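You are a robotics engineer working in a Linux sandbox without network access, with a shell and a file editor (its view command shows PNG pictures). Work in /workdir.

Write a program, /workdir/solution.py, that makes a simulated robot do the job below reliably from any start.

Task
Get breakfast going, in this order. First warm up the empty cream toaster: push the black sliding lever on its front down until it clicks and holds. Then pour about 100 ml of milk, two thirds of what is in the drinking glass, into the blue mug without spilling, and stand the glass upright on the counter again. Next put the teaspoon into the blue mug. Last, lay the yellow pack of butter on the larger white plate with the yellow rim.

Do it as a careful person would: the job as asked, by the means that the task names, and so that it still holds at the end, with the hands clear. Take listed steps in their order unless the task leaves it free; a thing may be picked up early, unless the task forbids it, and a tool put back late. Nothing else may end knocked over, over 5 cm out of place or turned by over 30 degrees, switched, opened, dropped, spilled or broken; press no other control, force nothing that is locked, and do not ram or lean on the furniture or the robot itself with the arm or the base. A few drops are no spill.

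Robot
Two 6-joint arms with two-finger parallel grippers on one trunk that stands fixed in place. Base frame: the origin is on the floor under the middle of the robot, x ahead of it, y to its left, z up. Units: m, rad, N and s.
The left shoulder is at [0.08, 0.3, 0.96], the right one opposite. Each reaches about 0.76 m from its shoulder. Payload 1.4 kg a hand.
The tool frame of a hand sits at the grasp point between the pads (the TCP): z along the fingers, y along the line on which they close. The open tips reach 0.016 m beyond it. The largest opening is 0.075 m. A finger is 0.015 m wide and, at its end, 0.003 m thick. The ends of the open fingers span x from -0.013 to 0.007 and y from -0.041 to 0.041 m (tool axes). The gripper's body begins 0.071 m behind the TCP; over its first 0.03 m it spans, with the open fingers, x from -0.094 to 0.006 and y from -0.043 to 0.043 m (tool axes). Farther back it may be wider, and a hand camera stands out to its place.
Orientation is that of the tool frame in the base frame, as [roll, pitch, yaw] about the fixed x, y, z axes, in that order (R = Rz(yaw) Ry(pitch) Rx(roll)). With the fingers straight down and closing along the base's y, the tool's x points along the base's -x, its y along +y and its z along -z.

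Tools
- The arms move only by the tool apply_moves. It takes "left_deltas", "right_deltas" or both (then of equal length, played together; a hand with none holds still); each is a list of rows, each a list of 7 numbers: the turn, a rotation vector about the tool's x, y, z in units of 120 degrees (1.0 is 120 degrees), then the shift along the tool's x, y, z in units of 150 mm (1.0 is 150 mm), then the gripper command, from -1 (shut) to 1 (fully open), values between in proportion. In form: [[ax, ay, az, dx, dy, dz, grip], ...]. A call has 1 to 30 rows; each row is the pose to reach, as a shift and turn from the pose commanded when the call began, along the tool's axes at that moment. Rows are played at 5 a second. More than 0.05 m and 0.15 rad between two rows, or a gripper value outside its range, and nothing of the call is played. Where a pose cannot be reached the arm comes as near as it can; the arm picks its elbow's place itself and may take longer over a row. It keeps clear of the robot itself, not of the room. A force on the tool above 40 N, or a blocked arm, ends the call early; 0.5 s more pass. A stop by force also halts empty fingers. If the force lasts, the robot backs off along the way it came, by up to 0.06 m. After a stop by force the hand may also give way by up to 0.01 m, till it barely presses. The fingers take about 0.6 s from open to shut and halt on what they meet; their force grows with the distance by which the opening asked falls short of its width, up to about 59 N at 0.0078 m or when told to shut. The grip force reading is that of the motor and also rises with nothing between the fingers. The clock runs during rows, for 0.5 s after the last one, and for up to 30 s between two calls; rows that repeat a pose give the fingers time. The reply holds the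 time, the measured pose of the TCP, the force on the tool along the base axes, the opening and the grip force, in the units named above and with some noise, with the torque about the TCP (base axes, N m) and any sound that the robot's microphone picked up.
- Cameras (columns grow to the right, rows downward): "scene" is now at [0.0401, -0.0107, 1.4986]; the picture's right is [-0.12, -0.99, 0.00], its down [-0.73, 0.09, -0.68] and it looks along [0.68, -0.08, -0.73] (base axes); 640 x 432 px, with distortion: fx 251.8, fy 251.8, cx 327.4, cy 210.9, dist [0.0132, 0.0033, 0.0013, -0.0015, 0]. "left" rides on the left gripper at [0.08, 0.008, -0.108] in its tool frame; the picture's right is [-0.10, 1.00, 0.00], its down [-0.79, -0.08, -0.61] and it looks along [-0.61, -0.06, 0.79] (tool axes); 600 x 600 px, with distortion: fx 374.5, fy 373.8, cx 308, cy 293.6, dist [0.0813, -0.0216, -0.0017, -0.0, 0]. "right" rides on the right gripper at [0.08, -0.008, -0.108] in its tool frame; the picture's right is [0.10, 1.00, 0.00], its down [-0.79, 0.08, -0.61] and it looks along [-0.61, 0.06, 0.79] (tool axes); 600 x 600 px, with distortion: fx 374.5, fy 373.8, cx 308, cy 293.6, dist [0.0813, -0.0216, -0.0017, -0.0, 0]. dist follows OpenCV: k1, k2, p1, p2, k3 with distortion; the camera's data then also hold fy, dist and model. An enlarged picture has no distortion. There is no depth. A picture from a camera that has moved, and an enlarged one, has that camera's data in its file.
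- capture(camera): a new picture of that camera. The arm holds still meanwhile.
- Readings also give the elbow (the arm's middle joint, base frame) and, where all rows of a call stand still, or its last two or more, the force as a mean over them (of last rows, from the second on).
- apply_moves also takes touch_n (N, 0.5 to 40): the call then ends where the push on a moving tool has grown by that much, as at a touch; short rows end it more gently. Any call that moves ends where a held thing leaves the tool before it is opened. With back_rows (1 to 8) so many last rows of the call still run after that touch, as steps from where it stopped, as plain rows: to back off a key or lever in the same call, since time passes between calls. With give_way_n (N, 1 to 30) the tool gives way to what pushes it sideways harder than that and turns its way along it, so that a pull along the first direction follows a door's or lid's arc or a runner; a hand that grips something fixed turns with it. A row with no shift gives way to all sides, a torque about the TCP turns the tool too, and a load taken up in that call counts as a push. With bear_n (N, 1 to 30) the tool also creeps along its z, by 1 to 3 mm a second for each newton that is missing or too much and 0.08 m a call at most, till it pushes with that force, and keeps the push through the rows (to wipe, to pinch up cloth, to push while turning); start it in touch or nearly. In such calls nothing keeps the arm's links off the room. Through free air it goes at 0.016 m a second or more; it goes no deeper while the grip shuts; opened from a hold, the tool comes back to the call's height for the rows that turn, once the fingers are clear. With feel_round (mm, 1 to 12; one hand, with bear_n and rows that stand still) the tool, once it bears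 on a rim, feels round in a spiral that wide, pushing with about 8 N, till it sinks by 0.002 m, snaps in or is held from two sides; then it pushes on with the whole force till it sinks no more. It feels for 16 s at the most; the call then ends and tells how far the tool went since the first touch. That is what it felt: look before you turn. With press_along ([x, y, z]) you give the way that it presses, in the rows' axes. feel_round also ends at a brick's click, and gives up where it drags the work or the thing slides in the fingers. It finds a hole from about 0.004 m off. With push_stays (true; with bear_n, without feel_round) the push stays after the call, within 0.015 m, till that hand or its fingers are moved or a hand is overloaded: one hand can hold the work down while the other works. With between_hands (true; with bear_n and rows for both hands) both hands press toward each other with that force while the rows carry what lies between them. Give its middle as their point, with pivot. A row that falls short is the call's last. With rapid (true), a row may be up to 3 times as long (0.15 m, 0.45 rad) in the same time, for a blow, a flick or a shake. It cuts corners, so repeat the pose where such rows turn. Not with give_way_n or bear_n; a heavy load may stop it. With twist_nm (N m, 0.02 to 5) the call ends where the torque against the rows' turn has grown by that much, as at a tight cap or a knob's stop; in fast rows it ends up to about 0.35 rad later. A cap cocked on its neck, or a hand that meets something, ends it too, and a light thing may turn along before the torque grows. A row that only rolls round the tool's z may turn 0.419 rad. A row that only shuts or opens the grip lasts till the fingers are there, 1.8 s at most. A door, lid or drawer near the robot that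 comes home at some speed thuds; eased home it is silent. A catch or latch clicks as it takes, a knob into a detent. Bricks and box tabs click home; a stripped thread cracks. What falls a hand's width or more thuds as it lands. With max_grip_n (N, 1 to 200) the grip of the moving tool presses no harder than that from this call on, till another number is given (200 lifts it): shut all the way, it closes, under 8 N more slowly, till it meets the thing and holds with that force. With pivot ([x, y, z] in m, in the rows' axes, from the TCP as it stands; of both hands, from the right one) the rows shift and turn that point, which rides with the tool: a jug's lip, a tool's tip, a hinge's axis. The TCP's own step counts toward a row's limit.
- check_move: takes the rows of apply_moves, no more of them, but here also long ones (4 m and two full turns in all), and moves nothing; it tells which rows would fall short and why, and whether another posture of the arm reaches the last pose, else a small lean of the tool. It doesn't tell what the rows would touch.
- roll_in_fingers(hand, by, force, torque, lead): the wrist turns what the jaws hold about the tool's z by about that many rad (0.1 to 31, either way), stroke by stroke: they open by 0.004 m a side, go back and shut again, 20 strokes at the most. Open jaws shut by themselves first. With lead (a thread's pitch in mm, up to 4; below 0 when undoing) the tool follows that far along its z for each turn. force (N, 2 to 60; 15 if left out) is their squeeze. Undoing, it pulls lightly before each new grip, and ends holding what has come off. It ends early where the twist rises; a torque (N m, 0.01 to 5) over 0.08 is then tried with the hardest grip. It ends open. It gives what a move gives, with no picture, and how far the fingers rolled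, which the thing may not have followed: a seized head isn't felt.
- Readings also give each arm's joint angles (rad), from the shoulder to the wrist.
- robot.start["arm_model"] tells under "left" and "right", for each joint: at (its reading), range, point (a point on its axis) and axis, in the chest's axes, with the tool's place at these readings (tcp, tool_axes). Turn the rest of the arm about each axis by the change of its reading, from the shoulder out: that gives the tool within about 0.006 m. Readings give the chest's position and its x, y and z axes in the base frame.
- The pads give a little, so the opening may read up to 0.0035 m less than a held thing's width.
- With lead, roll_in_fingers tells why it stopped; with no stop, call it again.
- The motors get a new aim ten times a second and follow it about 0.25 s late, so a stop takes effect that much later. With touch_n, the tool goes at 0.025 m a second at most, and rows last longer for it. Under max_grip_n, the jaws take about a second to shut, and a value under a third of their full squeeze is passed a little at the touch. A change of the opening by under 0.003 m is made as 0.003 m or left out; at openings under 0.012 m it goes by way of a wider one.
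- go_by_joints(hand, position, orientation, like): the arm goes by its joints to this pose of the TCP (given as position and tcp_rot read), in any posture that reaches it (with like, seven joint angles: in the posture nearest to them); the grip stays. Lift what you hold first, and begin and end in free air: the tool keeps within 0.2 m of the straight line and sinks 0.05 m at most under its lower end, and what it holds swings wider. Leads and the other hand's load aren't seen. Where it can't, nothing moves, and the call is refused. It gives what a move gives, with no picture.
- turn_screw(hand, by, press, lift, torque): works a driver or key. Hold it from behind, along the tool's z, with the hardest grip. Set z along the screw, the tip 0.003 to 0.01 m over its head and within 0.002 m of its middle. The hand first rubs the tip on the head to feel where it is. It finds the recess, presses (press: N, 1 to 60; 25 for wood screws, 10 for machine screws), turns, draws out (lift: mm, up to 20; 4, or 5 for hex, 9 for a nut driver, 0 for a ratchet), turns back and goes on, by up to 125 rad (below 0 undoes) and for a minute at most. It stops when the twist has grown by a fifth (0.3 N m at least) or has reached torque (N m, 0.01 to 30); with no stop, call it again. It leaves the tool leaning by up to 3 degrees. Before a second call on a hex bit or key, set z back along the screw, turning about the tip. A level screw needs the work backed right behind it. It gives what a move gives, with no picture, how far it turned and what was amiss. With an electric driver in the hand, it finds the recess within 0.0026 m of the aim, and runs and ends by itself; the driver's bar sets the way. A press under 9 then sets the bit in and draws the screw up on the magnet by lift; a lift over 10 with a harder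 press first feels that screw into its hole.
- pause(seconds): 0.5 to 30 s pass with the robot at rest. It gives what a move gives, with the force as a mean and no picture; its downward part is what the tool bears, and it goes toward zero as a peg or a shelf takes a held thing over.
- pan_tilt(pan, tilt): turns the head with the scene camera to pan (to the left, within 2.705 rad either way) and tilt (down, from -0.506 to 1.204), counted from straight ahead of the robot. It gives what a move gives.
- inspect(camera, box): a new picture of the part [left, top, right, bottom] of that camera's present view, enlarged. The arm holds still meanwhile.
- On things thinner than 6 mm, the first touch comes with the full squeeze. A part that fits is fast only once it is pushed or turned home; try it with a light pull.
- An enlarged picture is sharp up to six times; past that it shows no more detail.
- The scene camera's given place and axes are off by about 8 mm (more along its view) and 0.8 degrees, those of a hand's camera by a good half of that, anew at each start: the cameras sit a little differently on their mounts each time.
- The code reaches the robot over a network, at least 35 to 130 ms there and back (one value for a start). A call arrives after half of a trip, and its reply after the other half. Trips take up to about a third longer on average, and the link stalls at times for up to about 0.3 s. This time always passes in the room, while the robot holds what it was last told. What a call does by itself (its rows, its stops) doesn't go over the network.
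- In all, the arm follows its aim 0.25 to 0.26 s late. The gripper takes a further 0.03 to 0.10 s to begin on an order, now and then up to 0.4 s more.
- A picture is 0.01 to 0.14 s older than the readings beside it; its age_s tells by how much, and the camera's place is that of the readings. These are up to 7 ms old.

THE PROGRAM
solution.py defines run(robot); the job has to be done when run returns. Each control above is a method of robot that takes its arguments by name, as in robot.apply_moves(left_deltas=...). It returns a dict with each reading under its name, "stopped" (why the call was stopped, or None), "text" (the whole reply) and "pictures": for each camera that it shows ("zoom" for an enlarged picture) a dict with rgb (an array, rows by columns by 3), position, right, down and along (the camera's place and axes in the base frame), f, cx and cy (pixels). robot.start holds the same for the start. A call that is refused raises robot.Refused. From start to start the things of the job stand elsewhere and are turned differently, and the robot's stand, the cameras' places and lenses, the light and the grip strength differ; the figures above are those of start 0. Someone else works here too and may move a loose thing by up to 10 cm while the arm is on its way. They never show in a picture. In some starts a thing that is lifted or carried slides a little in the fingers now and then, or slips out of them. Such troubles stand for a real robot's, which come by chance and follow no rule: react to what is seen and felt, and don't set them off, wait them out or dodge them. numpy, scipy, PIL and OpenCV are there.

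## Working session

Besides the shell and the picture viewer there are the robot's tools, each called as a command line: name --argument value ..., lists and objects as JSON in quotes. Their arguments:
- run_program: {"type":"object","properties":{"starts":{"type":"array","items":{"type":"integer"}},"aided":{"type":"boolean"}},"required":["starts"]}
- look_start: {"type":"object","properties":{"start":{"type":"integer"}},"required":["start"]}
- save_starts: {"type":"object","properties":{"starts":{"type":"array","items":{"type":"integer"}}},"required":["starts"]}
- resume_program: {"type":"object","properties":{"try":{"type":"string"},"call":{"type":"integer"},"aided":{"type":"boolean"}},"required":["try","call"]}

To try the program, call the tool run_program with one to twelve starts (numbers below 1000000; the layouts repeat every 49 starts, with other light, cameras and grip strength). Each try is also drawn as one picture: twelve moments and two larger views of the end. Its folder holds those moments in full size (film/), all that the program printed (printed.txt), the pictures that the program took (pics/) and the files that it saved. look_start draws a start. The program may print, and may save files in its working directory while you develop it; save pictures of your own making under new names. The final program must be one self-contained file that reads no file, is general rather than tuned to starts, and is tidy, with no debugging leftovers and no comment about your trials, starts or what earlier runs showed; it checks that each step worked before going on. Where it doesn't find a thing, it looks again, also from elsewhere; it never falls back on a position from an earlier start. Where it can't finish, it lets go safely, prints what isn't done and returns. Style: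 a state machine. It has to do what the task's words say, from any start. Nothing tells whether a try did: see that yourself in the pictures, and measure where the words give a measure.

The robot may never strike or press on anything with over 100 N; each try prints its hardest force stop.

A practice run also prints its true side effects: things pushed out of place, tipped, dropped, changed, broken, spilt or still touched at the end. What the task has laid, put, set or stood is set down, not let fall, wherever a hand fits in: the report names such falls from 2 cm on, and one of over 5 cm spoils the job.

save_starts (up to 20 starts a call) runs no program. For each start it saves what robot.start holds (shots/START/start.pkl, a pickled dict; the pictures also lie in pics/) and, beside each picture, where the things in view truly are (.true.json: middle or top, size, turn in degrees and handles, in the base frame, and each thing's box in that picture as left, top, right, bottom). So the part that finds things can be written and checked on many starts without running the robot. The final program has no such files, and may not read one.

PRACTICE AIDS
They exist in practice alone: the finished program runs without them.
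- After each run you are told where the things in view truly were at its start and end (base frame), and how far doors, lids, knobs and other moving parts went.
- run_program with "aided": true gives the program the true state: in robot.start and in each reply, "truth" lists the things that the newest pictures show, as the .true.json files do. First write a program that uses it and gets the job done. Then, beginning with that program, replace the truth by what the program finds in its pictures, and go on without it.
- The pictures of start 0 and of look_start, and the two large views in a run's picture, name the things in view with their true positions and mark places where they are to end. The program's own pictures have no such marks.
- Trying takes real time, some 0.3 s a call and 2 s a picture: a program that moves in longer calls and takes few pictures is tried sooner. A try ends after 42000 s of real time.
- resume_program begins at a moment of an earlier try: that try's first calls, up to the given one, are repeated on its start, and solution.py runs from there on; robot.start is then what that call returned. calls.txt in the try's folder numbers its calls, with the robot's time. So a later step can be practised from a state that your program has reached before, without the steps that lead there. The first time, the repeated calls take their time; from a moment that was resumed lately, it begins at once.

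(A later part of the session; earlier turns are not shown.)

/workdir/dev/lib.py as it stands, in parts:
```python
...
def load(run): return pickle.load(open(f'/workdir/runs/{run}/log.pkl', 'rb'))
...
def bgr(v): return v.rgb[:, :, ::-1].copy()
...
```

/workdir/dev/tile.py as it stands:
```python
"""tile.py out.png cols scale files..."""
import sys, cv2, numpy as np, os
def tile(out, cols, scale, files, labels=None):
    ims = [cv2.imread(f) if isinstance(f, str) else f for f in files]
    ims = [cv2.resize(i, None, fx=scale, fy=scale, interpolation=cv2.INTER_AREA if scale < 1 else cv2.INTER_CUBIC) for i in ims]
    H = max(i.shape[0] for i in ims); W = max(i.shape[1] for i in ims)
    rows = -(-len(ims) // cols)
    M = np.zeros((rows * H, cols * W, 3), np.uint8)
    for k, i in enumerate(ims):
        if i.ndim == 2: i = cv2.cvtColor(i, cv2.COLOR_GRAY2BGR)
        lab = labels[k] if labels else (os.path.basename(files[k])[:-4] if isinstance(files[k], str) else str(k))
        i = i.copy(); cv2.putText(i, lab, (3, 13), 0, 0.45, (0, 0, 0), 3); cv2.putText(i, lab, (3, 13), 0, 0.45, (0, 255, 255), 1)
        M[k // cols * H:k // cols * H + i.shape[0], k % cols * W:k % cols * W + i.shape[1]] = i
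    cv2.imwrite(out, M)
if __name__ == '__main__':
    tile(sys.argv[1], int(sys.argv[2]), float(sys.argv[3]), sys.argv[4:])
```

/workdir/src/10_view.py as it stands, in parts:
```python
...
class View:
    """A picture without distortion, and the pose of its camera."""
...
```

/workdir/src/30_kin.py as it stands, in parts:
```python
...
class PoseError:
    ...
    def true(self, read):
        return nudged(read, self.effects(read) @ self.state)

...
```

```bash
cd /workdir; cat src/21_spoon.py src/22_solids.py src/30_kin.py
```

```text
def spoon_outline(grow=0.0):
    """Points round the handle and the bowl in the spoon's frame: x toward the bowl, origin on the counter."""
    along = np.linspace(SPOON_HANDLE[0, 0] - grow, SPOON_HANDLE[-1, 0] - grow, 30)
    height, half = (np.interp(along, SPOON_HANDLE[:, 0], SPOON_HANDLE[:, k]) for k in (1, 2))
    handle = np.concatenate([np.column_stack([along, side * (half + grow), height]) for side in (1, -1)])
    handle = np.concatenate([handle, [[along[0], y, height[0]] for y in np.array([-0.5, 0, 0.5]) * (half[0] + grow)] * 2])
    bowl = circle(1, 0, 44) * [SPOON_BOWL[3] + grow, SPOON_BOWL[2] + grow, 0] + [SPOON_BOWL[0], 0, SPOON_BOWL[1]]
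    return handle, bowl[(np.abs(bowl[:, 1]) > 0.002 + grow) | (bowl[:, 0] > SPOON_BOWL[0])]


def sharpness(view):
    """Polished steel shows much finer detail than the stone does."""
    grey = blur(view.grey, 0.6)
    detail = np.abs(grey - blur(grey, 1.3)) / (blur(grey, 12) + 10)
    return np.tanh(blur(detail, 0.8) / 0.05) * view.free


def lying(x):
    return pose(on_counter(x), turn(UP * x[2]))


def find_spoon(view, near, reach):
    """The frame of the spoon that lies within reach of a point, and how clearly it shows."""
    sharp = sharpness(view)
    sharp[cv2.dilate((blur((view.tint("yellow") > 0.4).astype(np.float32), 4) > 0.45).astype(np.uint8), np.ones((9, 9))) > 0] = 0
    inner, outer = spoon_outline(), spoon_outline(0.007)
    grid = Grid(np.array(near[:2]) - reach - 0.09, np.array(near[:2]) + reach + 0.09, 0.002)
    layer = grid.draw(view, blur(sharp, 0.002 / view.pixel_size(near)), 0.008)[0]
    rim, size = 45, np.array(grid.shape) - 90
    mean_at = lambda points, R: np.mean([layer[i:i + size[0], j:j + size[1]] for i, j in np.round(points @ R.T / grid.cell).astype(int)[:, :2] + rim], 0)
    spine = np.linspace([-0.066, 0, 0], [0.018, 0, 0], 18)
    parts = [spine[:6], spine[6:12], spine[12:]] + np.array_split(spoon_outline(-0.003)[1][::2], 4)
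    around = np.concatenate(spoon_outline(0.011))[::3]
    seeds = []
    for yaw in np.radians(np.arange(0, 360, 5)):
        R = turn(UP * yaw)
        values = np.array([mean_at(part, R) for part in parts])
        score = values.mean(0) + values.min(0) - 2 * mean_at(around, R)
        cell = np.array(np.unravel_index(score.argmax(), score.shape))
        seeds.append((score.max(), *grid.place(cell + rim)[:2], yaw))

    def contrast(x, image):
        T = lying(x)
        on, off = ([sample(image, view.project(carry(T, points))).mean() for points in shape] for shape in (inner, outer))
        return -np.mean(on) + np.mean(off) + 0.5 * abs(on[0] - off[0] - on[1] + off[1]) / 2

    found = []
    for seed in sorted(seeds, reverse=True)[:6]:
        x = np.array(seed[1:])
        for image, step in ((blur(sharp, 0.001 / view.pixel_size(near)), 0.003), (sharp, 0.001)):
            best = optimize.minimize(contrast, x, args=(image,), method="Nelder-Mead",
                                     options=dict(initial_simplex=x + np.vstack([np.zeros(3), np.diag([step, step, 15 * step])]), xatol=1e-4, fatol=1e-3))
            x = best.x
        found.append((-best.fun, *x))
    best = max(found)
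    return lying(best[1:]), best[0]


def hull_of(pixels):
    """The convex hull's corners, and the outward normals of the sides that begin at them."""
    corners = pixels[cv2.convexHull(pixels.astype(np.float32), returnPoints=False).ravel()]
    sides = np.roll(corners, -1, 0) - corners
    return corners, unit(np.column_stack([sides[:, 1], -sides[:, 0]]) + 1e-9)


def fit_solid(view, shape, x, scale, strength, reaches=(0.016, 0.008, 0.004, 0.002)):
    """Moves a convex solid, given by its points shape(x), till its outline lies on the picture's edges.

    Returns x and the share of the outline that is borne out."""
    x, share = np.array(x, float), 0.0
    for reach in reaches:
        points = shape(x)
        if ((points - view.eye) @ view.T[:3, 2]).min() < 0.02:
            return x, 0.0
        corners, normals = hull_of(view.project(points))
        ends = np.vstack([corners, corners[:1]])
        run = np.concatenate([[0], np.cumsum(np.linalg.norm(np.diff(ends, axis=0), axis=1))])
        at = (np.arange(120) + 0.5) / 120 * run[-1]
        spots = np.column_stack([np.interp(at, run, ends[:, k]) for k in (0, 1)])
        normals = normals[np.searchsorted(run, at) - 1]
        metre = 1 / view.pixel_size(points.mean(0))
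        offsets = np.arange(-reach * metre - 8, reach * metre + 2.1, 0.5)
        lines = spots[:, None] + offsets[:, None] * normals[:, None]
        edge = (strength(lines) * view.shows(lines + 2 * normals[:, None]) * view.shows(lines))[:, 16:-4]
        visible = view.shows(spots + 3 * normals)
        found = visible & (edge.max(1) > 1)
        edge = edge * np.exp(-0.5 * (offsets[16:-4] / (reach * metre)) ** 2)
        hits = lines[np.arange(120), 16 + edge.argmax(1)][found]
        if len(hits) < 20:
            return x, 0.0

        def misfit(step):
            corners, normals = hull_of(view.project(shape(x + step * scale)))
            return np.concatenate([(hits @ normals.T - (corners * normals).sum(1)).max(1) / (reach * metre / 4), 0.3 * step])

        best = optimize.least_squares(misfit, np.zeros(len(x)), loss="cauchy", max_nfev=15, diff_step=1e-3)
        x = x + best.x * scale
        share = (np.abs(best.fun[:len(hits)]) * reach / 4 < 0.0012).sum() / max(visible.sum(), 80)
    return x, share


def falling(image, least):
    """Edge strength for fit_solid: the image's value drops on the way out."""
    return lambda lines: -ndimage.gaussian_filter1d(sample(image, lines), 2, order=1, axis=1) / least


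def thick_spots(view, mask, height, least, most):
    """Middles of the parts of a mask whose inscribed circle has a radius within these bounds."""
    depth = cv2.distanceTransform(np.pad(mask.astype(np.uint8), 1), cv2.DIST_L2, 5)[1:-1, 1:-1]
    spots = []
    for _ in range(8):
        _, radius, _, middle = cv2.minMaxLoc(depth)
        place = view.drop(middle, height)
        if radius < 4:
            break
        if least < radius * view.pixel_size(place) < most and 0.3 < place[0] < 0.95 and abs(place[1]) < 0.8:
            spots.append(place[:2])
        cv2.circle(depth, middle, int(1.6 * radius), 0, -1)
    return spots


def filled(mask):
    """The mask with the holes of its parts closed."""
    return ndimage.binary_fill_holes(cv2.morphologyEx(mask.astype(np.uint8), cv2.MORPH_CLOSE, np.ones((5, 5))))


def mug_shape(x):
    return np.vstack([circle(MUG_RADIUS - 0.002, 0.002, 40), circle(MUG_RADIUS, MUG_HEIGHT - 0.001, 40)]) + on_counter(x)


def find_mug(view):
    """The blue mug's foot, and the bearing of its handle if that shows."""
    tint = view.tint("blue")
    blue = (tint > 0.27) & view.free
    found = []
    for part in blobs(blue, 400)[:2]:
        body = cv2.fillConvexPoly(np.zeros(blue.shape, np.uint8), cv2.convexHull(pixels_of(part).astype(np.int32)), 1)
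        for seed in thick_spots(view, body, MUG_HEIGHT / 2, 0.02, 0.07)[:1]:
            found.append(fit_solid(view, mug_shape, seed, 0.02, falling(tint, 0.02)))
    x, share = max(found, key=lambda f: f[1], default=(None, 0))
    if share < 0.45:
        return None
    body = cv2.fillConvexPoly(np.zeros(blue.shape, np.uint8), np.int32(hull_of(view.project(mug_shape(x)))[0]), 1)
    beyond = (blue & (cv2.dilate(body, np.ones((5, 5))) == 0)).astype(np.float32)
    loop = [(0.048, 0.067), (0.058, 0.068), (0.068, 0.065), (0.075, 0.056), (0.075, 0.044), (0.07, 0.033), (0.06, 0.025), (0.048, 0.022)]
    pixels = view.project(np.stack([circle(*spot) for spot in loop], 1) + on_counter(x))
    seen = sample(beyond, pixels).mean(1)
    hidden = sample(body.astype(np.float32), pixels).mean(1)
    score = ndimage.gaussian_filter1d(seen + 0.8 * hidden, 1.5, mode="wrap")
    return on_counter(x), score.argmax() * 2 * np.pi / len(score), share


def butter_shape(x, lift=0.0):
    corners = (np.indices((2, 2, 2)).reshape(3, -1).T - [0.5, 0.5, 0]) * BUTTER
    return carry(lying(x), corners) + lift * UP


def find_butter(view, lift=0.0):
    """The frame of the butter's underside: x along its length."""
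    tint = view.tint("yellow")
    yellow = cv2.morphologyEx(((tint > 0.4) & view.free).astype(np.uint8), cv2.MORPH_CLOSE, np.ones((5, 5)))
    for hole in blobs(filled(yellow) & (yellow == 0), 1):
        if hole.sum() * view.pixel_size(view.drop(pixels_of(hole).mean(0), 0.04)) ** 2 < 0.0015:
            yellow[hole] = 1
    shape, edge, found = lambda x: butter_shape(x, lift), falling(tint, 0.025), []
    for seed in thick_spots(view, yellow, lift + BUTTER[2] / 2, 0.017, 0.06)[:3]:
        for yaw in np.radians([0, 45, 90, 135]):
            found.append(fit_solid(view, shape, [*seed, yaw], np.array([0.02, 0.02, 0.5]), edge, (0.02, 0.016, 0.008, 0.004, 0.002)))
    x, share = max(found, key=lambda f: f[1], default=(None, 0))
    return (shifted(lying(x), lift * UP), share) if share > 0.55 else None


def milk_shape(depth):
    """The column of milk in the frame of the glass's foot."""
    return np.vstack([circle(BORE, GLASS_FLOOR, 40), circle(BORE + BORE_TAPER * depth, GLASS_FLOOR + depth, 40)])


def first_edge(view):
    """Edge strength for fit_solid: the first change of colour on the way out of an even patch."""
    image = view.rgb.astype(np.float32)

    def strength(lines):
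        values = sample(image, lines)
        change = np.linalg.norm(ndimage.gaussian_filter1d(values, 2, order=1, axis=1), axis=-1)
        behind = np.roll(ndimage.uniform_filter1d(change, 10, axis=1), 10, axis=1)
        return np.sqrt(np.maximum(change / (behind + 1.0) - 1, 0))

    return strength


def find_glass(view, hints=()):
    """The glass's foot and the depth of the milk in it."""
    grey = blur(view.grey, 1.0)
    rough = np.sqrt(np.maximum(blur(grey ** 2, 3) - blur(grey, 3) ** 2, 0)) / (blur(grey, 3) + 1)
    colour = blur(view.rgb.astype(np.float32), 2)
    pale = (np.ptp(colour, axis=-1) < 0.28 * colour.max(-1)) & (grey > 0.9 * np.median(grey)) & view.free
    even = filled(cv2.morphologyEx((pale & (rough < 0.06)).astype(np.uint8), cv2.MORPH_CLOSE, np.ones((9, 9))) & pale)
    shape, found = lambda x: milk_shape(abs(x[2])) + on_counter(x), []
    seeds = [[*seed, depth] for seed in thick_spots(view, even, 0.035, 0.012, 0.042) for depth in (0.025, 0.055)]
    for seed in [[*foot[:2], depth] for foot, depth in hints] + seeds:
        x, share = fit_solid(view, shape, seed, 0.02, first_edge(view), (0.012, 0.008, 0.004, 0.002))
        if share > 0.4 and 0.004 < x[2] < 0.09:
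            inside = cv2.fillConvexPoly(np.zeros(grey.shape, np.uint8), np.int32(hull_of(view.project(shape(x)))[0]), 1) > 0
            found.append((share * pale[inside & view.free].mean() ** 2, *x))
    best = max(found, default=(0,))
    return (on_counter(best[1:]), best[3], best[0]) if best[0] > 0.45 else None


# ---------------------------------------------------------------- the arm's geometry
class Kinematics:
    """Closed-form kinematics of one arm, with its lengths taken from the robot's own model."""

    def __init__(self, model, chest):
        used = [0, 1, 3, 4, 5, 6]
        self.points, self.axes = np.array(model["point"])[used] + chest, unit(np.array(model["axis"])[used])
        self.at, self.range = np.array(model["at"])[used], np.array(model["range"])[used]
        self.home = pose(np.array(model["tcp"]) + chest, Rotation.from_matrix(np.array(model["tool_axes"]).T).as_matrix())
        P, R, tcp = self.points, self.home[:3, :3], self.home[:3, 3]
        self.base = np.array([P[0, 0], P[0, 1], P[1, 2]])
        self.offset = np.linalg.norm((P[1] - P[0])[:2])
        self.upper, self.fore = np.linalg.norm(P[2] - P[1]), np.linalg.norm(P[3] - P[2])
        self.wrist = np.array([(P[5] - tcp) @ R[:, 0], 0, (P[4] - tcp) @ R[:, 2]])
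        self.link = (tcp + R @ self.wrist - P[3]) @ R[:, 2]
        self.sign, self.zero = np.ones(6), np.zeros(6)
        plain = self.solve(self.home)[0]
        self.sign = np.sign([self.axes[0, 2], 1, -1, 1, self.axes[4] @ R[:, 0], self.axes[5] @ R[:, 2]])
        self.zero = self.at - self.sign * plain

    def solve(self, T):
        """Joint angles, spare reach, and points on the elbow, the forearm's end, the wrist and its motor."""
        x, y, z, tcp = (T[..., :3, k] for k in range(4))
        dot = lambda a, b: (a * b).sum(-1)
        wrist = tcp + self.wrist[0] * x + self.wrist[2] * z
        swing = bearing(wrist - self.base)
        out, side = heading(swing), heading(swing + np.pi / 2)
        dip = np.arctan2(-z[..., 2], dot(z, out))
        link = out * np.cos(dip)[..., None] - UP * np.sin(dip)[..., None]
        axis, knuckle = np.cross(side, link), wrist - self.link * link
        far, high = dot(knuckle - self.base, out) - self.offset, knuckle[..., 2] - self.base[2]
        a, b, span = self.upper, self.fore, np.hypot(far, high)
        lift = np.arctan2(high, far) + np.arccos(np.clip((a * a + span ** 2 - b * b) / (2 * a * span), -1, 1))
        bend = np.pi - np.arccos(np.clip((a * a + b * b - span ** 2) / (2 * a * b), -1, 1))
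        plain = np.stack([swing, -lift, -bend, dip + lift - bend, -np.arcsin(np.clip(dot(z, side), -1, 1)),
                          np.arctan2(-dot(y, axis), dot(x, axis))], -1)
        elbow = self.base + out * (self.offset + a * np.cos(lift))[..., None] + UP * (a * np.sin(lift))[..., None]
        return self.zero + self.sign * plain, a + b - span, np.stack([elbow, knuckle, wrist, wrist - 0.06 * axis], -2)

    def slack(self, T):
        """How far a pose is inside the arm's reach (m; 0.1 rad at a joint counts as 0.01 m)."""
        q, spare, _ = self.solve(T)
        return np.minimum(spare, 0.1 * np.minimum(q - self.range[:, 0], self.range[:, 1] - q).min(-1))

    def chain(self, q):
        """The tool's pose, and each joint's point and axis, at these joint angles."""
        T, joints = np.eye(4), []
        for point, axis, angle in zip(self.points, self.axes, q - self.at):
            joints.append((carry(T, point), T[:3, :3] @ axis))
            R = turn(axis * angle)
            T = T @ pose(point - R @ point, R)
        return T @ self.home, joints


class PoseError:
    """A running estimate of how the hand's true pose differs from the motors' reading."""

    def __init__(self, kinematics):
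        self.kinematics, self.state = kinematics, np.zeros(18)
        joints, hand, room = [0.007] * 3 + [0.035] * 3, [0.002] * 3 + [0.015] * 3, [0.012, 0.012, 0.004] + [0.006] * 3
        self.doubt = np.diag(np.square(joints + hand + room))

    def effects(self, T):
        tcp, R, zero = T[:3, 3], T[:3, :3], np.zeros(3)
        joints = self.kinematics.chain(self.kinematics.solve(T)[0])[1]
        spin = lambda point, axis: np.concatenate([np.cross(axis, tcp - point), axis])
        columns = [spin(*joint) for joint in joints]
        for point, axes in ((tcp, R.T), (on_counter((0.55, 0)), np.eye(3))):
            columns += [np.concatenate([axis, zero]) for axis in axes] + [spin(point, axis) for axis in axes]
        return np.column_stack(columns)

    def true(self, read):
        return nudged(read, self.effects(read) @ self.state)

    def read(self, true):
        guess = true
        for _ in range(2):
            guess = nudged(true, -self.effects(guess) @ self.state)
        return guess

    def learn(self, read, true):
        self.doubt = self.doubt + np.diag(np.square([0.0] * 6 + [0.001] * 3 + [0.004] * 3 + [0.0] * 6))
        H = self.effects(read)
        step = np.concatenate([true[:3, 3] - read[:3, 3], turn_vector(true[:3, :3] @ read[:3, :3].T)])
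        gain = self.doubt @ H.T @ np.linalg.inv(H @ self.doubt @ H.T + np.diag(np.square([0.0003] * 3 + [0.0015] * 3)))
        self.state = self.state + gain @ (step - H @ self.state)
        self.doubt = self.doubt - gain @ H @ self.doubt
```

```bash
cd /workdir; cat dev/survey.py dev/lib.py dev/prep.py dev/show.py; cat /tmp/t5.py
```

```text
import numpy as np, cv2, pickle, time
from scipy.spatial.transform import Rotation as Rot
import numpy as np, cv2
from scipy.spatial.transform import Rotation as Rot

def unit(v):
    v = np.asarray(v, float)
    return v / np.linalg.norm(v)

def rotv(v):
    return Rot.from_rotvec(np.asarray(v, float)).as_matrix()

def logr(R):
    return Rot.from_matrix(R).as_rotvec()

def pose(p, R):
    T = np.eye(4); T[:3, :3] = R; T[:3, 3] = p
    return T

def tool_axes(azimuth, dip, roll=0.0):
    """fingers point toward azimuth, dip below the horizontal; camera on the lower side at roll 0"""
    z = np.array([np.cos(azimuth) * np.cos(dip), np.sin(azimuth) * np.cos(dip), -np.sin(dip)])
    y = np.array([-np.sin(azimuth), np.cos(azimuth), 0.0])
    return np.column_stack([np.cross(y, z), y, z]) @ rotv([0, 0, roll])

def read_pose(r, side):
    return pose(r[side + '_position'], Rot.from_euler('xyz', r[side + '_tcp_rot']).as_matrix())

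def rows_to(T0, T1, grip, step=0.03, ang=0.1):
    d = np.linalg.inv(T0) @ T1
    w = logr(d[:3, :3]); s = d[:3, 3]
    n = int(max(1, np.ceil(np.linalg.norm(s) / step), np.ceil(np.linalg.norm(w) / ang)))
    return [list(w * k / n / np.radians(120)) + list(s * k / n / 0.15) + [grip] for k in range(1, n + 1)]

def proj(c, p):
    d = np.asarray(p) - c['position']
    z = d @ c['along']
    return c['cx'] + c['f'] * (d @ c['right']) / z, c['cy'] + c['f'] * (d @ c['down']) / z

class X:
    def __init__(s, robot):
        s.robot = robot; s.r = robot.start; s.log = []; s.scene = robot.start['pictures']['scene']
    def go(s, side, T, grip=1, **kw):
        s.r = s.robot.apply_moves(**{side + '_deltas': rows_to(read_pose(s.r, side), T, grip)}, **kw)
    def cap(s, cam, tag=''):
        z = s.robot.capture(camera=cam)
        s.log.append((tag, cam, z['pictures'][cam], z.get('truth'), {k: v for k, v in s.r.items() if k not in ('pictures', 'truth')}))
        if cam == 'scene': s.scene = z['pictures'][cam]
    def zoom(s, p, times, tag=''):
        u, v = proj(s.scene, p); w = 320 / times; h = 216 / times
        u = np.clip(u, w, 640 - w); v = np.clip(v, h, 432 - h)
        z = s.robot.inspect(camera='scene', box=[int(u - w), int(v - h), int(u + w), int(v + h)])
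        s.log.append((tag, 'zoom', z['pictures']['zoom'], z.get('truth'), {k: v for k, v in s.r.items() if k not in ('pictures', 'truth')}))
    def save(s):
        pickle.dump(s.log, open('log.pkl', 'wb'))
class Kinematics:
    def __init__(self, model, chest):
        P = np.array(model['point']) + chest; A = np.array(model['axis']); q = np.array(model['at'])
        self.range = np.array(model['range'])[[0, 1, 3, 4, 5, 6]]
        self.base = np.array([P[0, 0], P[0, 1], P[1, 2]])
        self.offset = np.linalg.norm((P[1] - P[0])[:2])
        upper, fore = P[3] - P[1], P[4] - P[3]
        self.upper, self.fore = np.linalg.norm(upper), np.linalg.norm(fore)
        R, tcp = np.array(model['tool_axes']).T, np.array(model['tcp']) + chest
        self.wrist = np.array([(P[6] - tcp) @ R[:, 0], 0, (P[5] - tcp) @ R[:, 2]])
        self.link = (tcp + R @ self.wrist - P[4]) @ R[:, 2]
        self.sign = np.ones(6); self.zero = np.zeros(6)
        g = self.solve(pose(tcp, R))[0]
        self.sign = np.sign([A[0, 2], 1, -1, 1, A[5] @ R[:, 0], A[6] @ R[:, 2]])
        self.zero = q[[0, 1, 3, 4, 5, 6]] - self.sign * g
    def solve(self, T):
        x, y, z, p = (T[..., :3, k] for k in range(4))
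        W = p + self.wrist[0] * x + self.wrist[2] * z
        d = W - self.base
        q1 = np.arctan2(d[..., 1], d[..., 0])
        out = np.stack([np.cos(q1), np.sin(q1), 0 * q1], -1); side = np.stack([-np.sin(q1), np.cos(q1), 0 * q1], -1)
        up = np.array([0, 0, 1.0])
        dot = lambda a, b: (a * b).sum(-1)
        dip = np.arctan2(-z[..., 2], dot(z, out))
        u = out * np.cos(dip)[..., None] - up * np.sin(dip)[..., None]
        axis = np.cross(side, u)
        J = W - self.link * u
        r, h = dot(J - self.base, out) - self.offset, J[..., 2] - self.base[2]
        L = np.hypot(r, h)
        a, b = self.upper, self.fore
        lift = np.arctan2(h, r) + np.arccos(np.clip((a * a + L * L - b * b) / (2 * a * L), -1, 1))
        bend = np.pi - np.arccos(np.clip((a * a + b * b - L * L) / (2 * a * b), -1, 1))
        q = np.stack([q1, -lift, -bend, dip + lift - bend, -np.arcsin(np.clip(dot(z, side), -1, 1)), np.arctan2(-dot(y, axis), dot(x, axis))], -1)
        elbow = self.base + out * (self.offset + a * np.cos(lift))[..., None] + up * (a * np.sin(lift))[..., None]
        return self.zero + self.sign * q, a + b - L, elbow, J, W, axis
    def slack(self, T):
        q, spare = self.solve(T)[:2]
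        return np.minimum(spare, 0.1 * np.minimum(q - self.range[:, 0], self.range[:, 1] - q).min(-1))
def run(robot):
    x = X(robot)
    K = {k: Kinematics(robot.start['arm_model'][k], np.array(robot.start['chest position'])) for k in ('left', 'right')}
    for c in ('left', 'right'):
        x.log.append(('start', c, robot.start['pictures'][c], None, {k: v for k, v in x.r.items() if k not in ('pictures', 'truth')}))
    def both(TL, TR, grip=1):
        a = rows_to(read_pose(x.r, 'left'), TL, grip, 0.04, 0.13); b = rows_to(read_pose(x.r, 'right'), TR, grip, 0.04, 0.13)
        n = max(len(a), len(b)) + 2
        x.r = robot.apply_moves(left_deltas=a + [a[-1]] * (n - len(a)), right_deltas=b + [b[-1]] * (n - len(b)))
    both(pose([0.30, 0.31, 0.90], tool_axes(0, np.pi / 2)), pose([0.30, -0.31, 0.90], tool_axes(0, np.pi / 2)))
    both(pose([0.24, 0.52, 1.0], tool_axes(0.9, 1.3)), pose([0.24, -0.52, 1.0], tool_axes(-0.9, 1.3)))
    robot.pan_tilt(pan=0, tilt=0.82)
    x.cap('scene', 'all')
    def tile(p, half, tag):
        u, v = proj(x.scene, p); w = half * x.scene['f'] / ((np.array(p) - x.scene['position']) @ x.scene['along'])
        z = robot.inspect(camera='scene', box=[int(max(0, u - w)), int(v - w), int(min(640, u + w)), int(v + w)])
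        x.log.append((tag, 'zoom', z['pictures']['zoom'], None, None))
    truth = {}
    for t in x.log[-1][3]:
        if 'centre' in t and (t['name'] not in truth or t['centre'][1] > truth[t['name']]['centre'][1]): truth[t['name']] = t
    def tile2(p, half, tag):
        u, v = proj(x.scene, p); w = half * x.scene['f'] / ((np.array(p) - x.scene['position']) @ x.scene['along'])
        z = robot.inspect(camera='scene', box=[int(max(0, u - w)), int(v - w * 0.675), int(min(640, u + w)), int(v + w * 0.675)])
        x.log.append((tag, 'zoom', z['pictures']['zoom'], z.get('truth'), None))
    for y in (0.27, -0.03, -0.36): tile2([0.58, y, 0.92], 0.25, 'tile')
    for l in x.log[-3:]:
        for t in l[3]:
            if 'centre' in t and (t['name'] not in truth or t['centre'][1] >= truth[t['name']]['centre'][1]): truth[t['name']] = t
    C = lambda n: np.array(truth[n]['centre'])
    for n in ('teaspoon', 'drinking glass'): tile2(C(n) + [0.01, 0.02, 0], 0.15, n)
    def at(side, p, dip, dist, off, daz=0.0):
        # the camera sees p at this distance, off rad toward the top of the picture
        az = np.arctan2(*(p - K[side].base)[1::-1]) + daz
        while True:
            R = tool_axes(az, np.radians(dip))
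            a = np.radians(37.6) - off
            T = pose(p - R @ (np.array([0.08, 0, -0.108]) + dist * np.array([-np.sin(a), 0, np.cos(a)])), R)
            if K[side].slack(T) > 0.005 or dip < 30: return T
            dip -= 2
    def look(side, T, tag, grip=1):
        rows = rows_to(read_pose(x.r, side), T, grip, 0.04, 0.12)
        x.r = robot.apply_moves(**{side + '_deltas': rows + [rows[-1]] * 3})
        if tag: x.cap(side, tag)
    lever = np.array(truth['toaster lever']['handles'][0])
    look('left', pose([0.36, 0.33, 1.08], tool_axes(0, 1.0)), None)
    look('left', at('left', C('plate'), 70, 0.26, 0.1), 'plate')
    look('left', at('left', lever, 60, 0.22, 0.2), 'lever60', -1)
    look('left', at('left', lever, 38, 0.17, 0.2), 'lever38', -1)
    look('left', at('left', C('teaspoon'), 75, 0.25, 0.3), 'spoon far')
    look('left', at('left', C('teaspoon'), 70, 0.19, 0.25), 'spoon near')
    look('left', at('left', C('butter pack'), 70, 0.27, 0.3), 'butter far')
    look('left', at('left', C('butter pack'), 55, 0.21, 0.3), 'butter near')
    look('left', pose([0.32, 0.40, 1.08], tool_axes(0.3, 1.0)), None)
    look('right', pose([0.34, -0.33, 1.12], tool_axes(0, 1.0)), None)
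    look('right', at('right', C('plate'), 70, 0.26, 0.1), 'plate')
    look('right', pose([0.40, -0.28, 1.08], tool_axes(0, 1.0)), None)
    look('right', at('right', C('enamel mug'), 65, 0.28, 0.3), 'mug')
    look('right', at('right', C('drinking glass') - [0, 0, 0.02], 60, 0.28, 0.3), 'glass60')
    look('right', at('right', C('drinking glass') - [0, 0, 0.02], 32, 0.22, 0.38), 'glass30')
    x.save()
import glob, pickle, sys, time
sys.path.insert(0, '/workdir/dev')
from tile import tile
for _f in sorted(glob.glob('/workdir/src/*.py')):
    exec(compile(open(_f).read(), _f, 'exec'))
np.set_printoptions(precision=4, suppress=True, linewidth=200)
def load(run): return pickle.load(open(f'/workdir/runs/{run}/log.pkl', 'rb'))
def truth_of(tr, name):
    c = [t for t in tr or [] if t['name'] == name]
    return max(c, key=lambda t: t['centre'][1]) if c else None
def read_pose(r, side): return pose(r[side + '_position'], Rotation.from_euler('xyz', r[side + '_tcp_rot']).as_matrix())
def bgr(v): return v.rgb[:, :, ::-1].copy()
def dots(im, px, col=(255, 0, 255), r=1):
    for p in np.reshape(px, (-1, 2)):
        if np.abs(p).max() < 5000: cv2.circle(im, (int(round(p[0] * 8)), int(round(p[1] * 8))), r * 8 if r else 3, col, -1, cv2.LINE_AA, 3)
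    return im
def prepared():
    D = pickle.load(open('/tmp/prep.pkl', 'rb'))
    for s, d in D.items():
        for w in d['views']:
            v = View(w['pic']); v.T = w['T']
            if w['cam'] in ('left', 'right'): v.free[420:] = False
            w['view'] = v
    return D
"""Caches localised views of the survey runs."""
from lib import *
out={}
for run in ['006_start0','006_start1','006_start4']+['007_start%d'%s for s in (51,52,54,56,62,63,73,74)]:
    L=load(run)
    tiles=[View(l[2]) for l in L if l[0]=='tile']
    p=find_plate(tiles[1]); st=seat_head(tiles[1],p)
    for v in tiles: v.T=nudged(v.T,st)
    p2=find_plate(tiles[1]); tp=np.array(truth_of(L[2][3],'plate')['centre'])
    M=CounterMap(tiles); V=[]; fails=[]; errs=[]; d0=pickle.load(open('/workdir/shots/0/start.pkl','rb')); PE={k:PoseError(Kinematics(d0['arm_model'][k],np.array(d0['chest position']))) for k in ('left','right')}
    for tag,cam,c,tr,r in L:
        if tag=='start': continue
        v=View(c); T0=v.T
        if cam in('left','right'):
            v.free[400:]=False
            H=read_pose(r,cam); mount=np.linalg.inv(H)@v.T; P=PE[cam].true(H); v.T=P@mount
            if not M.locate(v): fails.append((cam,tag)); continue
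            H2=v.T@np.linalg.inv(mount); errs.append('%.1f/%.1f'%(1000*np.linalg.norm((H2-P)[:3,3]),np.degrees(np.linalg.norm(turn_vector(H2[:3,:3]@P[:3,:3].T))))); PE[cam].learn(H,H2)
        else: v.T=nudged(v.T,st)
        V.append(dict(tag=tag,cam=cam,pic=c,T=v.T,T0=T0,truth=tr or L[2][3],r=r))
    print(run[9:],fails,' '.join(errs))
    out[run[9:]]=dict(views=V,offset=(p2-tp)*[1,1,0],plate=p2)
pickle.dump(out,open('/tmp/prep.pkl','wb'))
"""show.py run cols scale [first last]: montage of log.pkl"""
import pickle,sys
from tile import tile
L=pickle.load(open(f'/workdir/runs/{sys.argv[1]}/log.pkl','rb'))
idx=eval(sys.argv[4]) if len(sys.argv)>4 else range(len(L))
tile('/tmp/a.png',int(sys.argv[2]),float(sys.argv[3]),[L[i][2]['rgb'][:,:,::-1].copy() for i in idx],[f'{i} {L[i][0]}' for i in idx])
print([L[i][2]['rgb'].shape[:2] for i in idx])
import sys; sys.path.insert(0,'/workdir/dev')
from lib import *
D=prepared(); G=[]
for s,d in D.items():
    o=[]; tiles=[w for w in d['views'] if w['tag']=='tile']; t0=time.time()
    def err(w,name,p):
        t=truth_of(w['truth'],name) or truth_of(d['views'][0]['truth'],name); return t,'%.0f,%.0f'%tuple((p-np.array(t['centre'])-d['offset'])[:2]*1000)
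    for w in [tiles[2]]+[w for w in d['views'] if w['tag'].startswith('mug')]:
        f=find_mug(w['view'])
        if f is None: o.append('M none'); continue
        t,e=err(w,'enamel mug',f[0]); o.append('M %s %.0f (%.2f)'%(e,np.degrees(wrap(f[1]-np.radians(t['yaw']))),f[2]))
    for w in [tiles[0]]+[w for w in d['views'] if w['tag'].startswith('butter')]:
        f=find_butter(w['view'])
        if f is None: o.append('B none'); continue
        t,e=err(w,'butter pack',f[0][:3,3]); o.append('B %s %.0f (%.2f)'%(e,np.degrees(wrap(2*bearing(f[0][:3,0])-2*np.radians(t['yaw']))/2),f[1]))
    print(s,' | '.join(o),'%.1fs'%(time.time()-t0)); o=[]; hints=[]
    for w in [tiles[2]]+[w for w in d['views'] if 'glass' in w['tag']]:
        f=find_glass(w['view'],hints)
        if f is None: o.append('G none'); continue
        hints=[f[:2]]; G.append((s,w['tag'],f))
        t,e=err(w,'drinking glass',f[0]); o.append('G %s %.1f (%.2f)'%(e,f[1]*1000,f[2]))
    print('   ',' | '.join(o),'%.1fs'%(time.time()-t0))
pickle.dump(G,open('/tmp/gl.pkl','wb'))
```

View /workdir/start0/pics/000_scene.png

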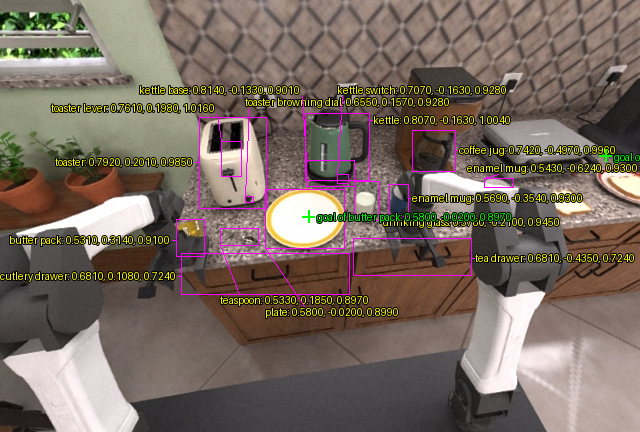

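```bash
cd /workdir/dev; ls /tmp/prep.pkl; python3 show.py 007_start52 4 0.6 "range(3,18)"; ls ../shots; cat ../shots/0/pics/000_scene.true.json | head -c 4000
```

```text
/tmp/prep.pkl
[(435, 640), (435, 640), (435, 640), (435, 640), (435, 640), (600, 600), (600, 600), (600, 600), (600, 600), (600, 600), (600, 600), (600, 600), (600, 600), (600, 600), (600, 600)]
0
1
10
11
12
13
14
15
16
17
18
19
2
20
21
22
23
24
25
26
27
28
29
3
30
31
32
33
34
35
36
37
38
39
4
5
6
7
8
9
{"time_s": 0.0, "things": [{"name": "toaster lever", "centre": [0.761, 0.198, 1.016], "handles": [[0.643, 0.186, 1.053]], "moves": "slides", "axis": [0.0, 0.0, -1.0], "now": -0.0, "shut_open": [0.0, 0.076], "box": [221, 141, 241, 176]}, {"name": "drinking glass", "centre": [0.578, -0.21, 0.945], "size": [0.072, 0.068, 0.11], "yaw": -104.0, "tilt": 0, "foot_top_z": [0.89, 1.0], "box": [354, 181, 379, 220]}, {"name": "enamel mug", "centre": [0.569, -0.354, 0.93], "size": [0.121, 0.082, 0.08], "yaw": -106.0, "tilt": 0, "foot_top_z": [0.89, 0.97], "handles": [[0.554, -0.405, 0.936]], "box": [389, 184, 408, 216]}, {"name": "breakfast counter", "top": [0.77, -1.25, 0.89], "size": [3.22, 0.58], "yaw": -90.0}, {"name": "teaspoon", "centre": [0.533, 0.185, 0.897], "size": [0.14, 0.029, 0.014], "yaw": -124.0, "tilt": 0, "foot_top_z": [0.89, 0.904], "handles": [[0.544, 0.201, 0.897]], "box": [220, 228, 258, 245]}, {"name": "butter pack", "centre": [0.531, 0.314, 0.91], "size": [0.1, 0.062, 0.04], "yaw": 20.0, "tilt": 0, "foot_top_z": [0.89, 0.93], "box": [176, 219, 204, 256]}, {"name": "plate", "centre": [0.58, -0.02, 0.899], "size": [0.25, 0.25, 0.018], "yaw": 0.0, "tilt": 0, "foot_top_z": [0.89, 0.908], "box": [265, 189, 344, 248]}, {"name": "toaster browning dial", "centre": [0.655, 0.157, 0.928], "handles": [[0.655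, 0.157, 0.928]], "moves": "turns", "axis": [0.99, 0.1, 0.0], "pivot": [0.661, 0.157, 0.928], "now": 100.0, "shut_open": [0.0, 250.0], "box": [245, 196, 253, 202]}, {"name": "kettle switch", "centre": [0.707, -0.163, 0.928], "handles": [[0.702, -0.164, 0.932]], "moves": "turns", "axis": [0.27, -0.96, 0.0], "pivot": [0.745, -0.152, 0.928], "now": 0.0, "shut_open": [0.0, 14.0], "box": [337, 174, 348, 183]}, {"name": "tea drawer", "centre": [0.681, -0.435, 0.724], "handles": [[0.447, -0.435, 0.776]], "moves": "slides", "axis": [-1.0, 0.0, 0.0], "now": 0.0, "shut_open": [0.0, 0.359], "box": [353, 238, 471, 275]}, {"name": "enamel mug", "centre": [0.543, -0.624, 0.93], "size": [0.121, 0.082, 0.08], "yaw": 160.0, "tilt": 0, "foot_top_z": [0.89, 0.97], "handles": [[0.492, -0.605, 0.936]], "box": [484, 178, 513, 187]}, {"name": "cutlery drawer", "centre": [0.681, 0.108, 0.724], "handles": [[0.447, 0.108, 0.776]], "moves": "slides", "axis": [-1.0, 0.0, 0.0], "now": 0.0, "shut_open": [0.0, 0.359], "box": [181, 253, 349, 294]}, {"name": "coffee jug", "centre": [0.742, -0.497, 0.996], "size": [0.173, 0.128, 0.132], "yaw": 176.0, "tilt": 0, "foot_top_z": [0.929, 1.062], "handles": [[0.666, -0.491, 1.007]], "box": [412, 130, 455, 171]}, {"name": "toaster", "centre": [0.792, 0.201, 0.985], "size": [0.17, 0.27, 0.19], "yaw": -84.0, "tilt": 0, "foot_top_z": [0.89, 1.08], "box": [199, 117, 266, 208]}, {"name": "kettle", "centre": [0.807, -0.163, 1.004], "size": [0.219, 0.156, 0.196], "yaw": -104.0, "tilt": 0, "foot_top_z": [0.906, 1.102], "handles": [[0.784, -0.254, 1.019]], "box": [305, 113, 369, 180]}, {"name": "kettle base", "centre": [0.814, -0.133, 0.901], "size": [0.179, 0.179, 0.023], "yaw": -104.0, "tilt": 0, "foot_top_z": [0.89, 0.913], "box": [306, 160, 354, 186]}]}
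```

View /tmp/a.png

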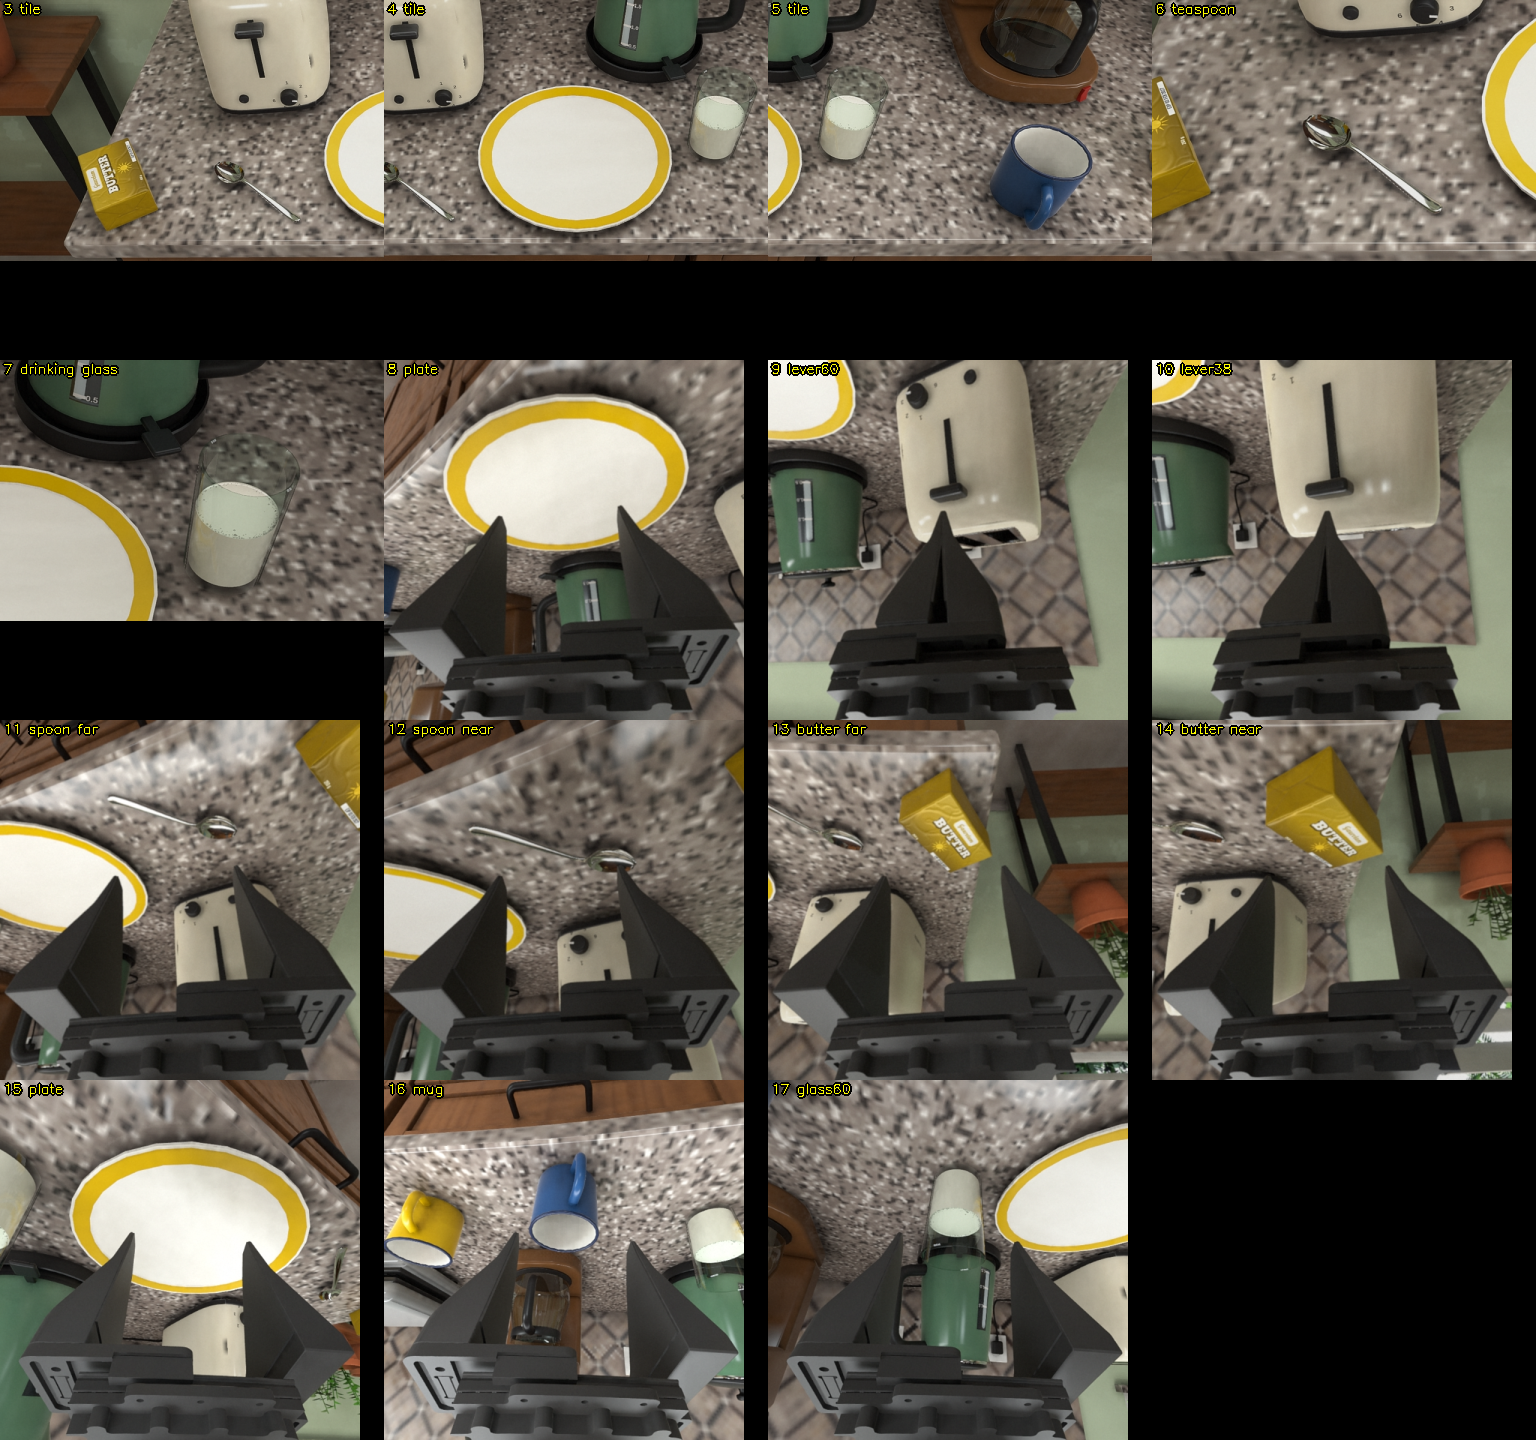

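```bash
cd /workdir; cat > dev/layouts.py <<'E'
import json,glob,numpy as np
def layout(s):
    T=[]
    for f in glob.glob(f'/workdir/shots/{s}/pics/*.true.json'): T+=json.load(open(f))['things']
    D={}
    for t in T:
        if 'centre' not in t and 'top' not in t: continue
        n=t['name']
        D.setdefault(n,[])
        if not any(u.get('centre',u.get('top'))==t.get('centre',t.get('top')) for u in D[n]): D[n].append(t)
    return D
if __name__=='__main__':
    for s in range(40):
        D=layout(s); o=[]
        def f(n,k=0):
            if n not in D: return '-'
            c=sorted(D[n],key=lambda t:-t.get('centre',t.get('top'))[1])
            if k>=len(c): return '-'
            t=c[k]; p=t.get('centre',t.get('top')); return '%.0f,%.0f,%.0f'%(p[0]*100,p[1]*100,t.get('yaw',0))
        print(s,'T',f('toaster'),'P',f('plate'),'G',f('drinking glass'),'M',f('enamel mug'),'Y',f('enamel mug',1),'S',f('teaspoon'),'B',f('butter pack'),'K',f('kettle'),'J',f('coffee jug'))
E
python3 dev/layouts.py
```

```text
0 T 79,20,-84 P 58,-2,0 G 58,-21,-104 M 57,-35,-106 Y 54,-62,160 S 53,18,-124 B 53,31,20 K 81,-16,-104 J 74,-50,176
1 T - P 58,-2,0 G 55,-24,123 M 55,-45,-116 Y 54,-62,160 S 51,18,38 B 51,33,30 K 81,-16,-104 J 74,-50,176
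2 T 79,20,-84 P 58,-2,0 G 54,-20,0 M 49,-40,-90 Y 54,-62,160 S 49,19,128 B 55,34,-52 K - J -
3 T - P 58,-2,0 G 60,-20,-160 M 50,-40,160 Y 54,-62,160 S 52,18,54 B 52,35,31 K 81,-16,-104 J 74,-50,176
4 T 79,15,-84 P 58,-7,0 G 49,-26,177 M 59,-38,75 Y - S 51,18,174 B 54,31,-172 K - J -
5 T - P 58,-2,0 G 56,-26,13 M 55,-38,-164 Y 54,-62,160 S 56,24,74 B 49,37,-177 K 81,-16,-104 J 74,-50,176
6 T 79,20,-84 P 58,-2,0 G 56,-28,-121 M 56,-40,-88 Y 54,-62,160 S 53,21,175 B 57,31,-76 K 81,-16,-104 J 74,-50,176
7 T - P 63,-7,0 G 55,-26,114 M 68,-34,-69 Y 59,-67,160 S 56,10,-15 B 56,30,-142 K - J -
8 T 79,20,-84 P 56,-6,-89 G 50,-30,179 M 53,-46,-161 Y 54,-62,160 S 51,19,-157 B 55,32,-63 K - J -
9 T 79,15,-84 P 58,-7,0 G 55,-25,176 M 56,-50,-91 Y 54,-67,160 S 52,12,3 B 52,24,62 K 81,-21,-104 J -
10 T - P 63,-7,0 G 61,-33,25 M 60,-49,-76 Y 59,-67,160 S 56,15,-165 B 59,30,14 K - J -
11 T 79,15,-84 P 58,-7,0 G 54,-31,-103 M 53,-44,63 Y 54,-67,160 S 50,15,-157 B 57,29,-105 K 81,-21,-104 J 74,-55,176
12 T 79,20,-84 P 58,-2,0 G 59,-20,-77 M 61,-32,22 Y 54,-62,160 S 53,20,145 B 55,32,173 K 81,-16,-104 J 74,-50,176
13 T 79,25,-84 P 58,3,0 G 61,-16,166 M 51,-22,-86 Y 54,-57,160 S 51,22,19 B 53,32,46 K - J 74,-45,176
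14 T - P 63,3,0 G 56,-16,78 M 56,-27,-172 Y 59,-57,160 S 59,27,-55 B 60,40,-84 K - J 79,-45,176
15 T 79,15,-84 P 58,-7,0 G 52,-26,90 M 56,-47,-133 Y 54,-67,160 S 50,14,-174 B 58,29,89 K - J -
16 T - P 63,-2,0 G 54,-20,175 M 67,-29,-103 Y 59,-62,160 S 59,22,-20 B 62,36,152 K - J -
17 T 79,25,-84 P 58,3,0 G 48,-16,77 M 58,-42,-82 Y - S 54,28,140 B 54,39,-10 K - J 74,-45,176
18 T 79,25,-84 P 58,3,0 G 61,-16,95 M 50,-23,-85 Y 54,-57,160 S 48,26,-119 B 57,40,-36 K - J -
19 T - P 63,-2,0 G 64,-21,101 M 61,-42,-83 Y 59,-62,160 S 59,22,-6 B 63,33,158 K - J -
20 T 79,20,-84 P 58,-2,0 G 60,-20,-91 M 50,-32,149 Y 54,-62,160 S 51,18,-158 B 56,30,-8 K - J -
21 T - P 58,-2,0 G 61,-20,-3 M 58,-46,-102 Y 54,-62,160 S 57,21,-63 B 50,34,-21 K 81,-16,-104 J 74,-50,176
22 T - P 58,-2,0 G 53,-25,-107 M 51,-40,-114 Y 54,-62,160 S 52,21,-58 B 51,35,-39 K - J -
23 T 79,20,-84 P 58,-2,0 G 49,-21,-120 M 50,-43,-45 Y 54,-62,160 S 52,18,45 B 58,34,-107 K - J -
24 T - P 63,3,0 G 54,-25,103 M 66,-24,178 Y 59,-57,160 S 55,24,72 B 64,35,-92 K - J 79,-45,176
25 T 79,25,-84 P 58,3,0 G 58,-15,-175 M 56,-42,-84 Y 54,-57,160 S 48,28,110 B 66,40,-172 K - J 74,-45,176
26 T - P 58,-2,0 G 60,-21,-166 M 51,-39,-150 Y 54,-62,160 S 50,19,167 B 49,37,-2 K - J -
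27 T 79,25,-84 P 58,3,0 G 56,-14,176 M 51,-40,-111 Y 54,-57,160 S 54,24,-41 B 51,38,-19 K - J -
28 T 79,25,-84 P 58,3,0 G 54,-20,73 M 53,-33,62 Y 54,-57,160 S 53,22,-161 B 52,38,-83 K - J -
29 T 79,25,-84 P 58,3,0 G 57,-15,170 M 51,-37,-154 Y 54,-57,160 S 55,24,162 B 56,37,-30 K - J -
30 T - P 63,3,0 G 55,-16,75 M 56,-33,125 Y 59,-57,160 S 57,24,-16 B 57,37,-110 K - J 79,-45,176
31 T 79,20,-84 P 58,-2,0 G 63,-21,-87 M 49,-38,92 Y 54,-62,160 S 57,18,42 B 58,34,105 K - J -
32 T 79,20,-84 P 58,-2,0 G 57,-21,170 M 60,-34,74 Y 54,-62,160 S 50,20,-146 B 60,35,-91 K 81,-16,-104 J 74,-50,176
33 T 79,20,-84 P 58,-2,0 G 51,-24,-3 M 56,-36,-100 Y 54,-62,160 S 51,20,-26 B 58,36,-76 K - J -
34 T - P 63,-2,0 G 58,-21,175 M 55,-42,74 Y 59,-62,160 S 61,17,177 B 60,35,-22 K - J -
35 T 79,15,-84 P 58,-7,0 G 54,-25,0 M 54,-37,-33 Y - S 53,14,8 B 58,25,94 K - J -
36 T 79,25,-84 P 58,3,0 G 59,-16,-170 M 50,-31,121 Y 54,-57,160 S 57,25,101 B 60,42,157 K - J -
37 T - P 63,3,0 G 59,-18,-154 M 55,-31,-21 Y 59,-57,160 S 61,28,-15 B 61,38,139 K - J -
38 T 79,20,-84 P 58,-2,0 G 59,-20,-77 M 50,-45,-176 Y 54,-62,160 S 54,18,-31 B 55,31,166 K 81,-16,-104 J 74,-50,176
39 T 79,20,-84 P 58,-2,0 G 48,-22,4 M 55,-45,177 Y 54,-62,160 S 56,18,-147 B 55,34,25 K - J -
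```

```bash
cd /workdir; cat > /tmp/f1.py <<'E'
import sys; sys.path.insert(0,'/workdir/dev')
from lib import *
L=load('007_start52')
ims=[]
for i in (8,15,10):
    v=View(L[i][2]); im=(255*(bgr(v)/255.)**0.6).astype(np.uint8)
    ims.append(cv2.resize(im[200:600],None,fx=1.3,fy=1.3,interpolation=cv2.INTER_CUBIC))
p=pickle.load(open('/workdir/shots/3/start.pkl','rb'))['pictures']['left']
ims.append(cv2.resize((255*(bgr(View(p))/255.)**0.6).astype(np.uint8)[200:600],None,fx=1.3,fy=1.3,interpolation=cv2.INTER_CUBIC))
cv2.imwrite('/tmp/a.png',np.vstack([np.hstack(ims[:2]),np.hstack(ims[2:])]))
E
python3 /tmp/f1.py
```

```text
(no output)
```

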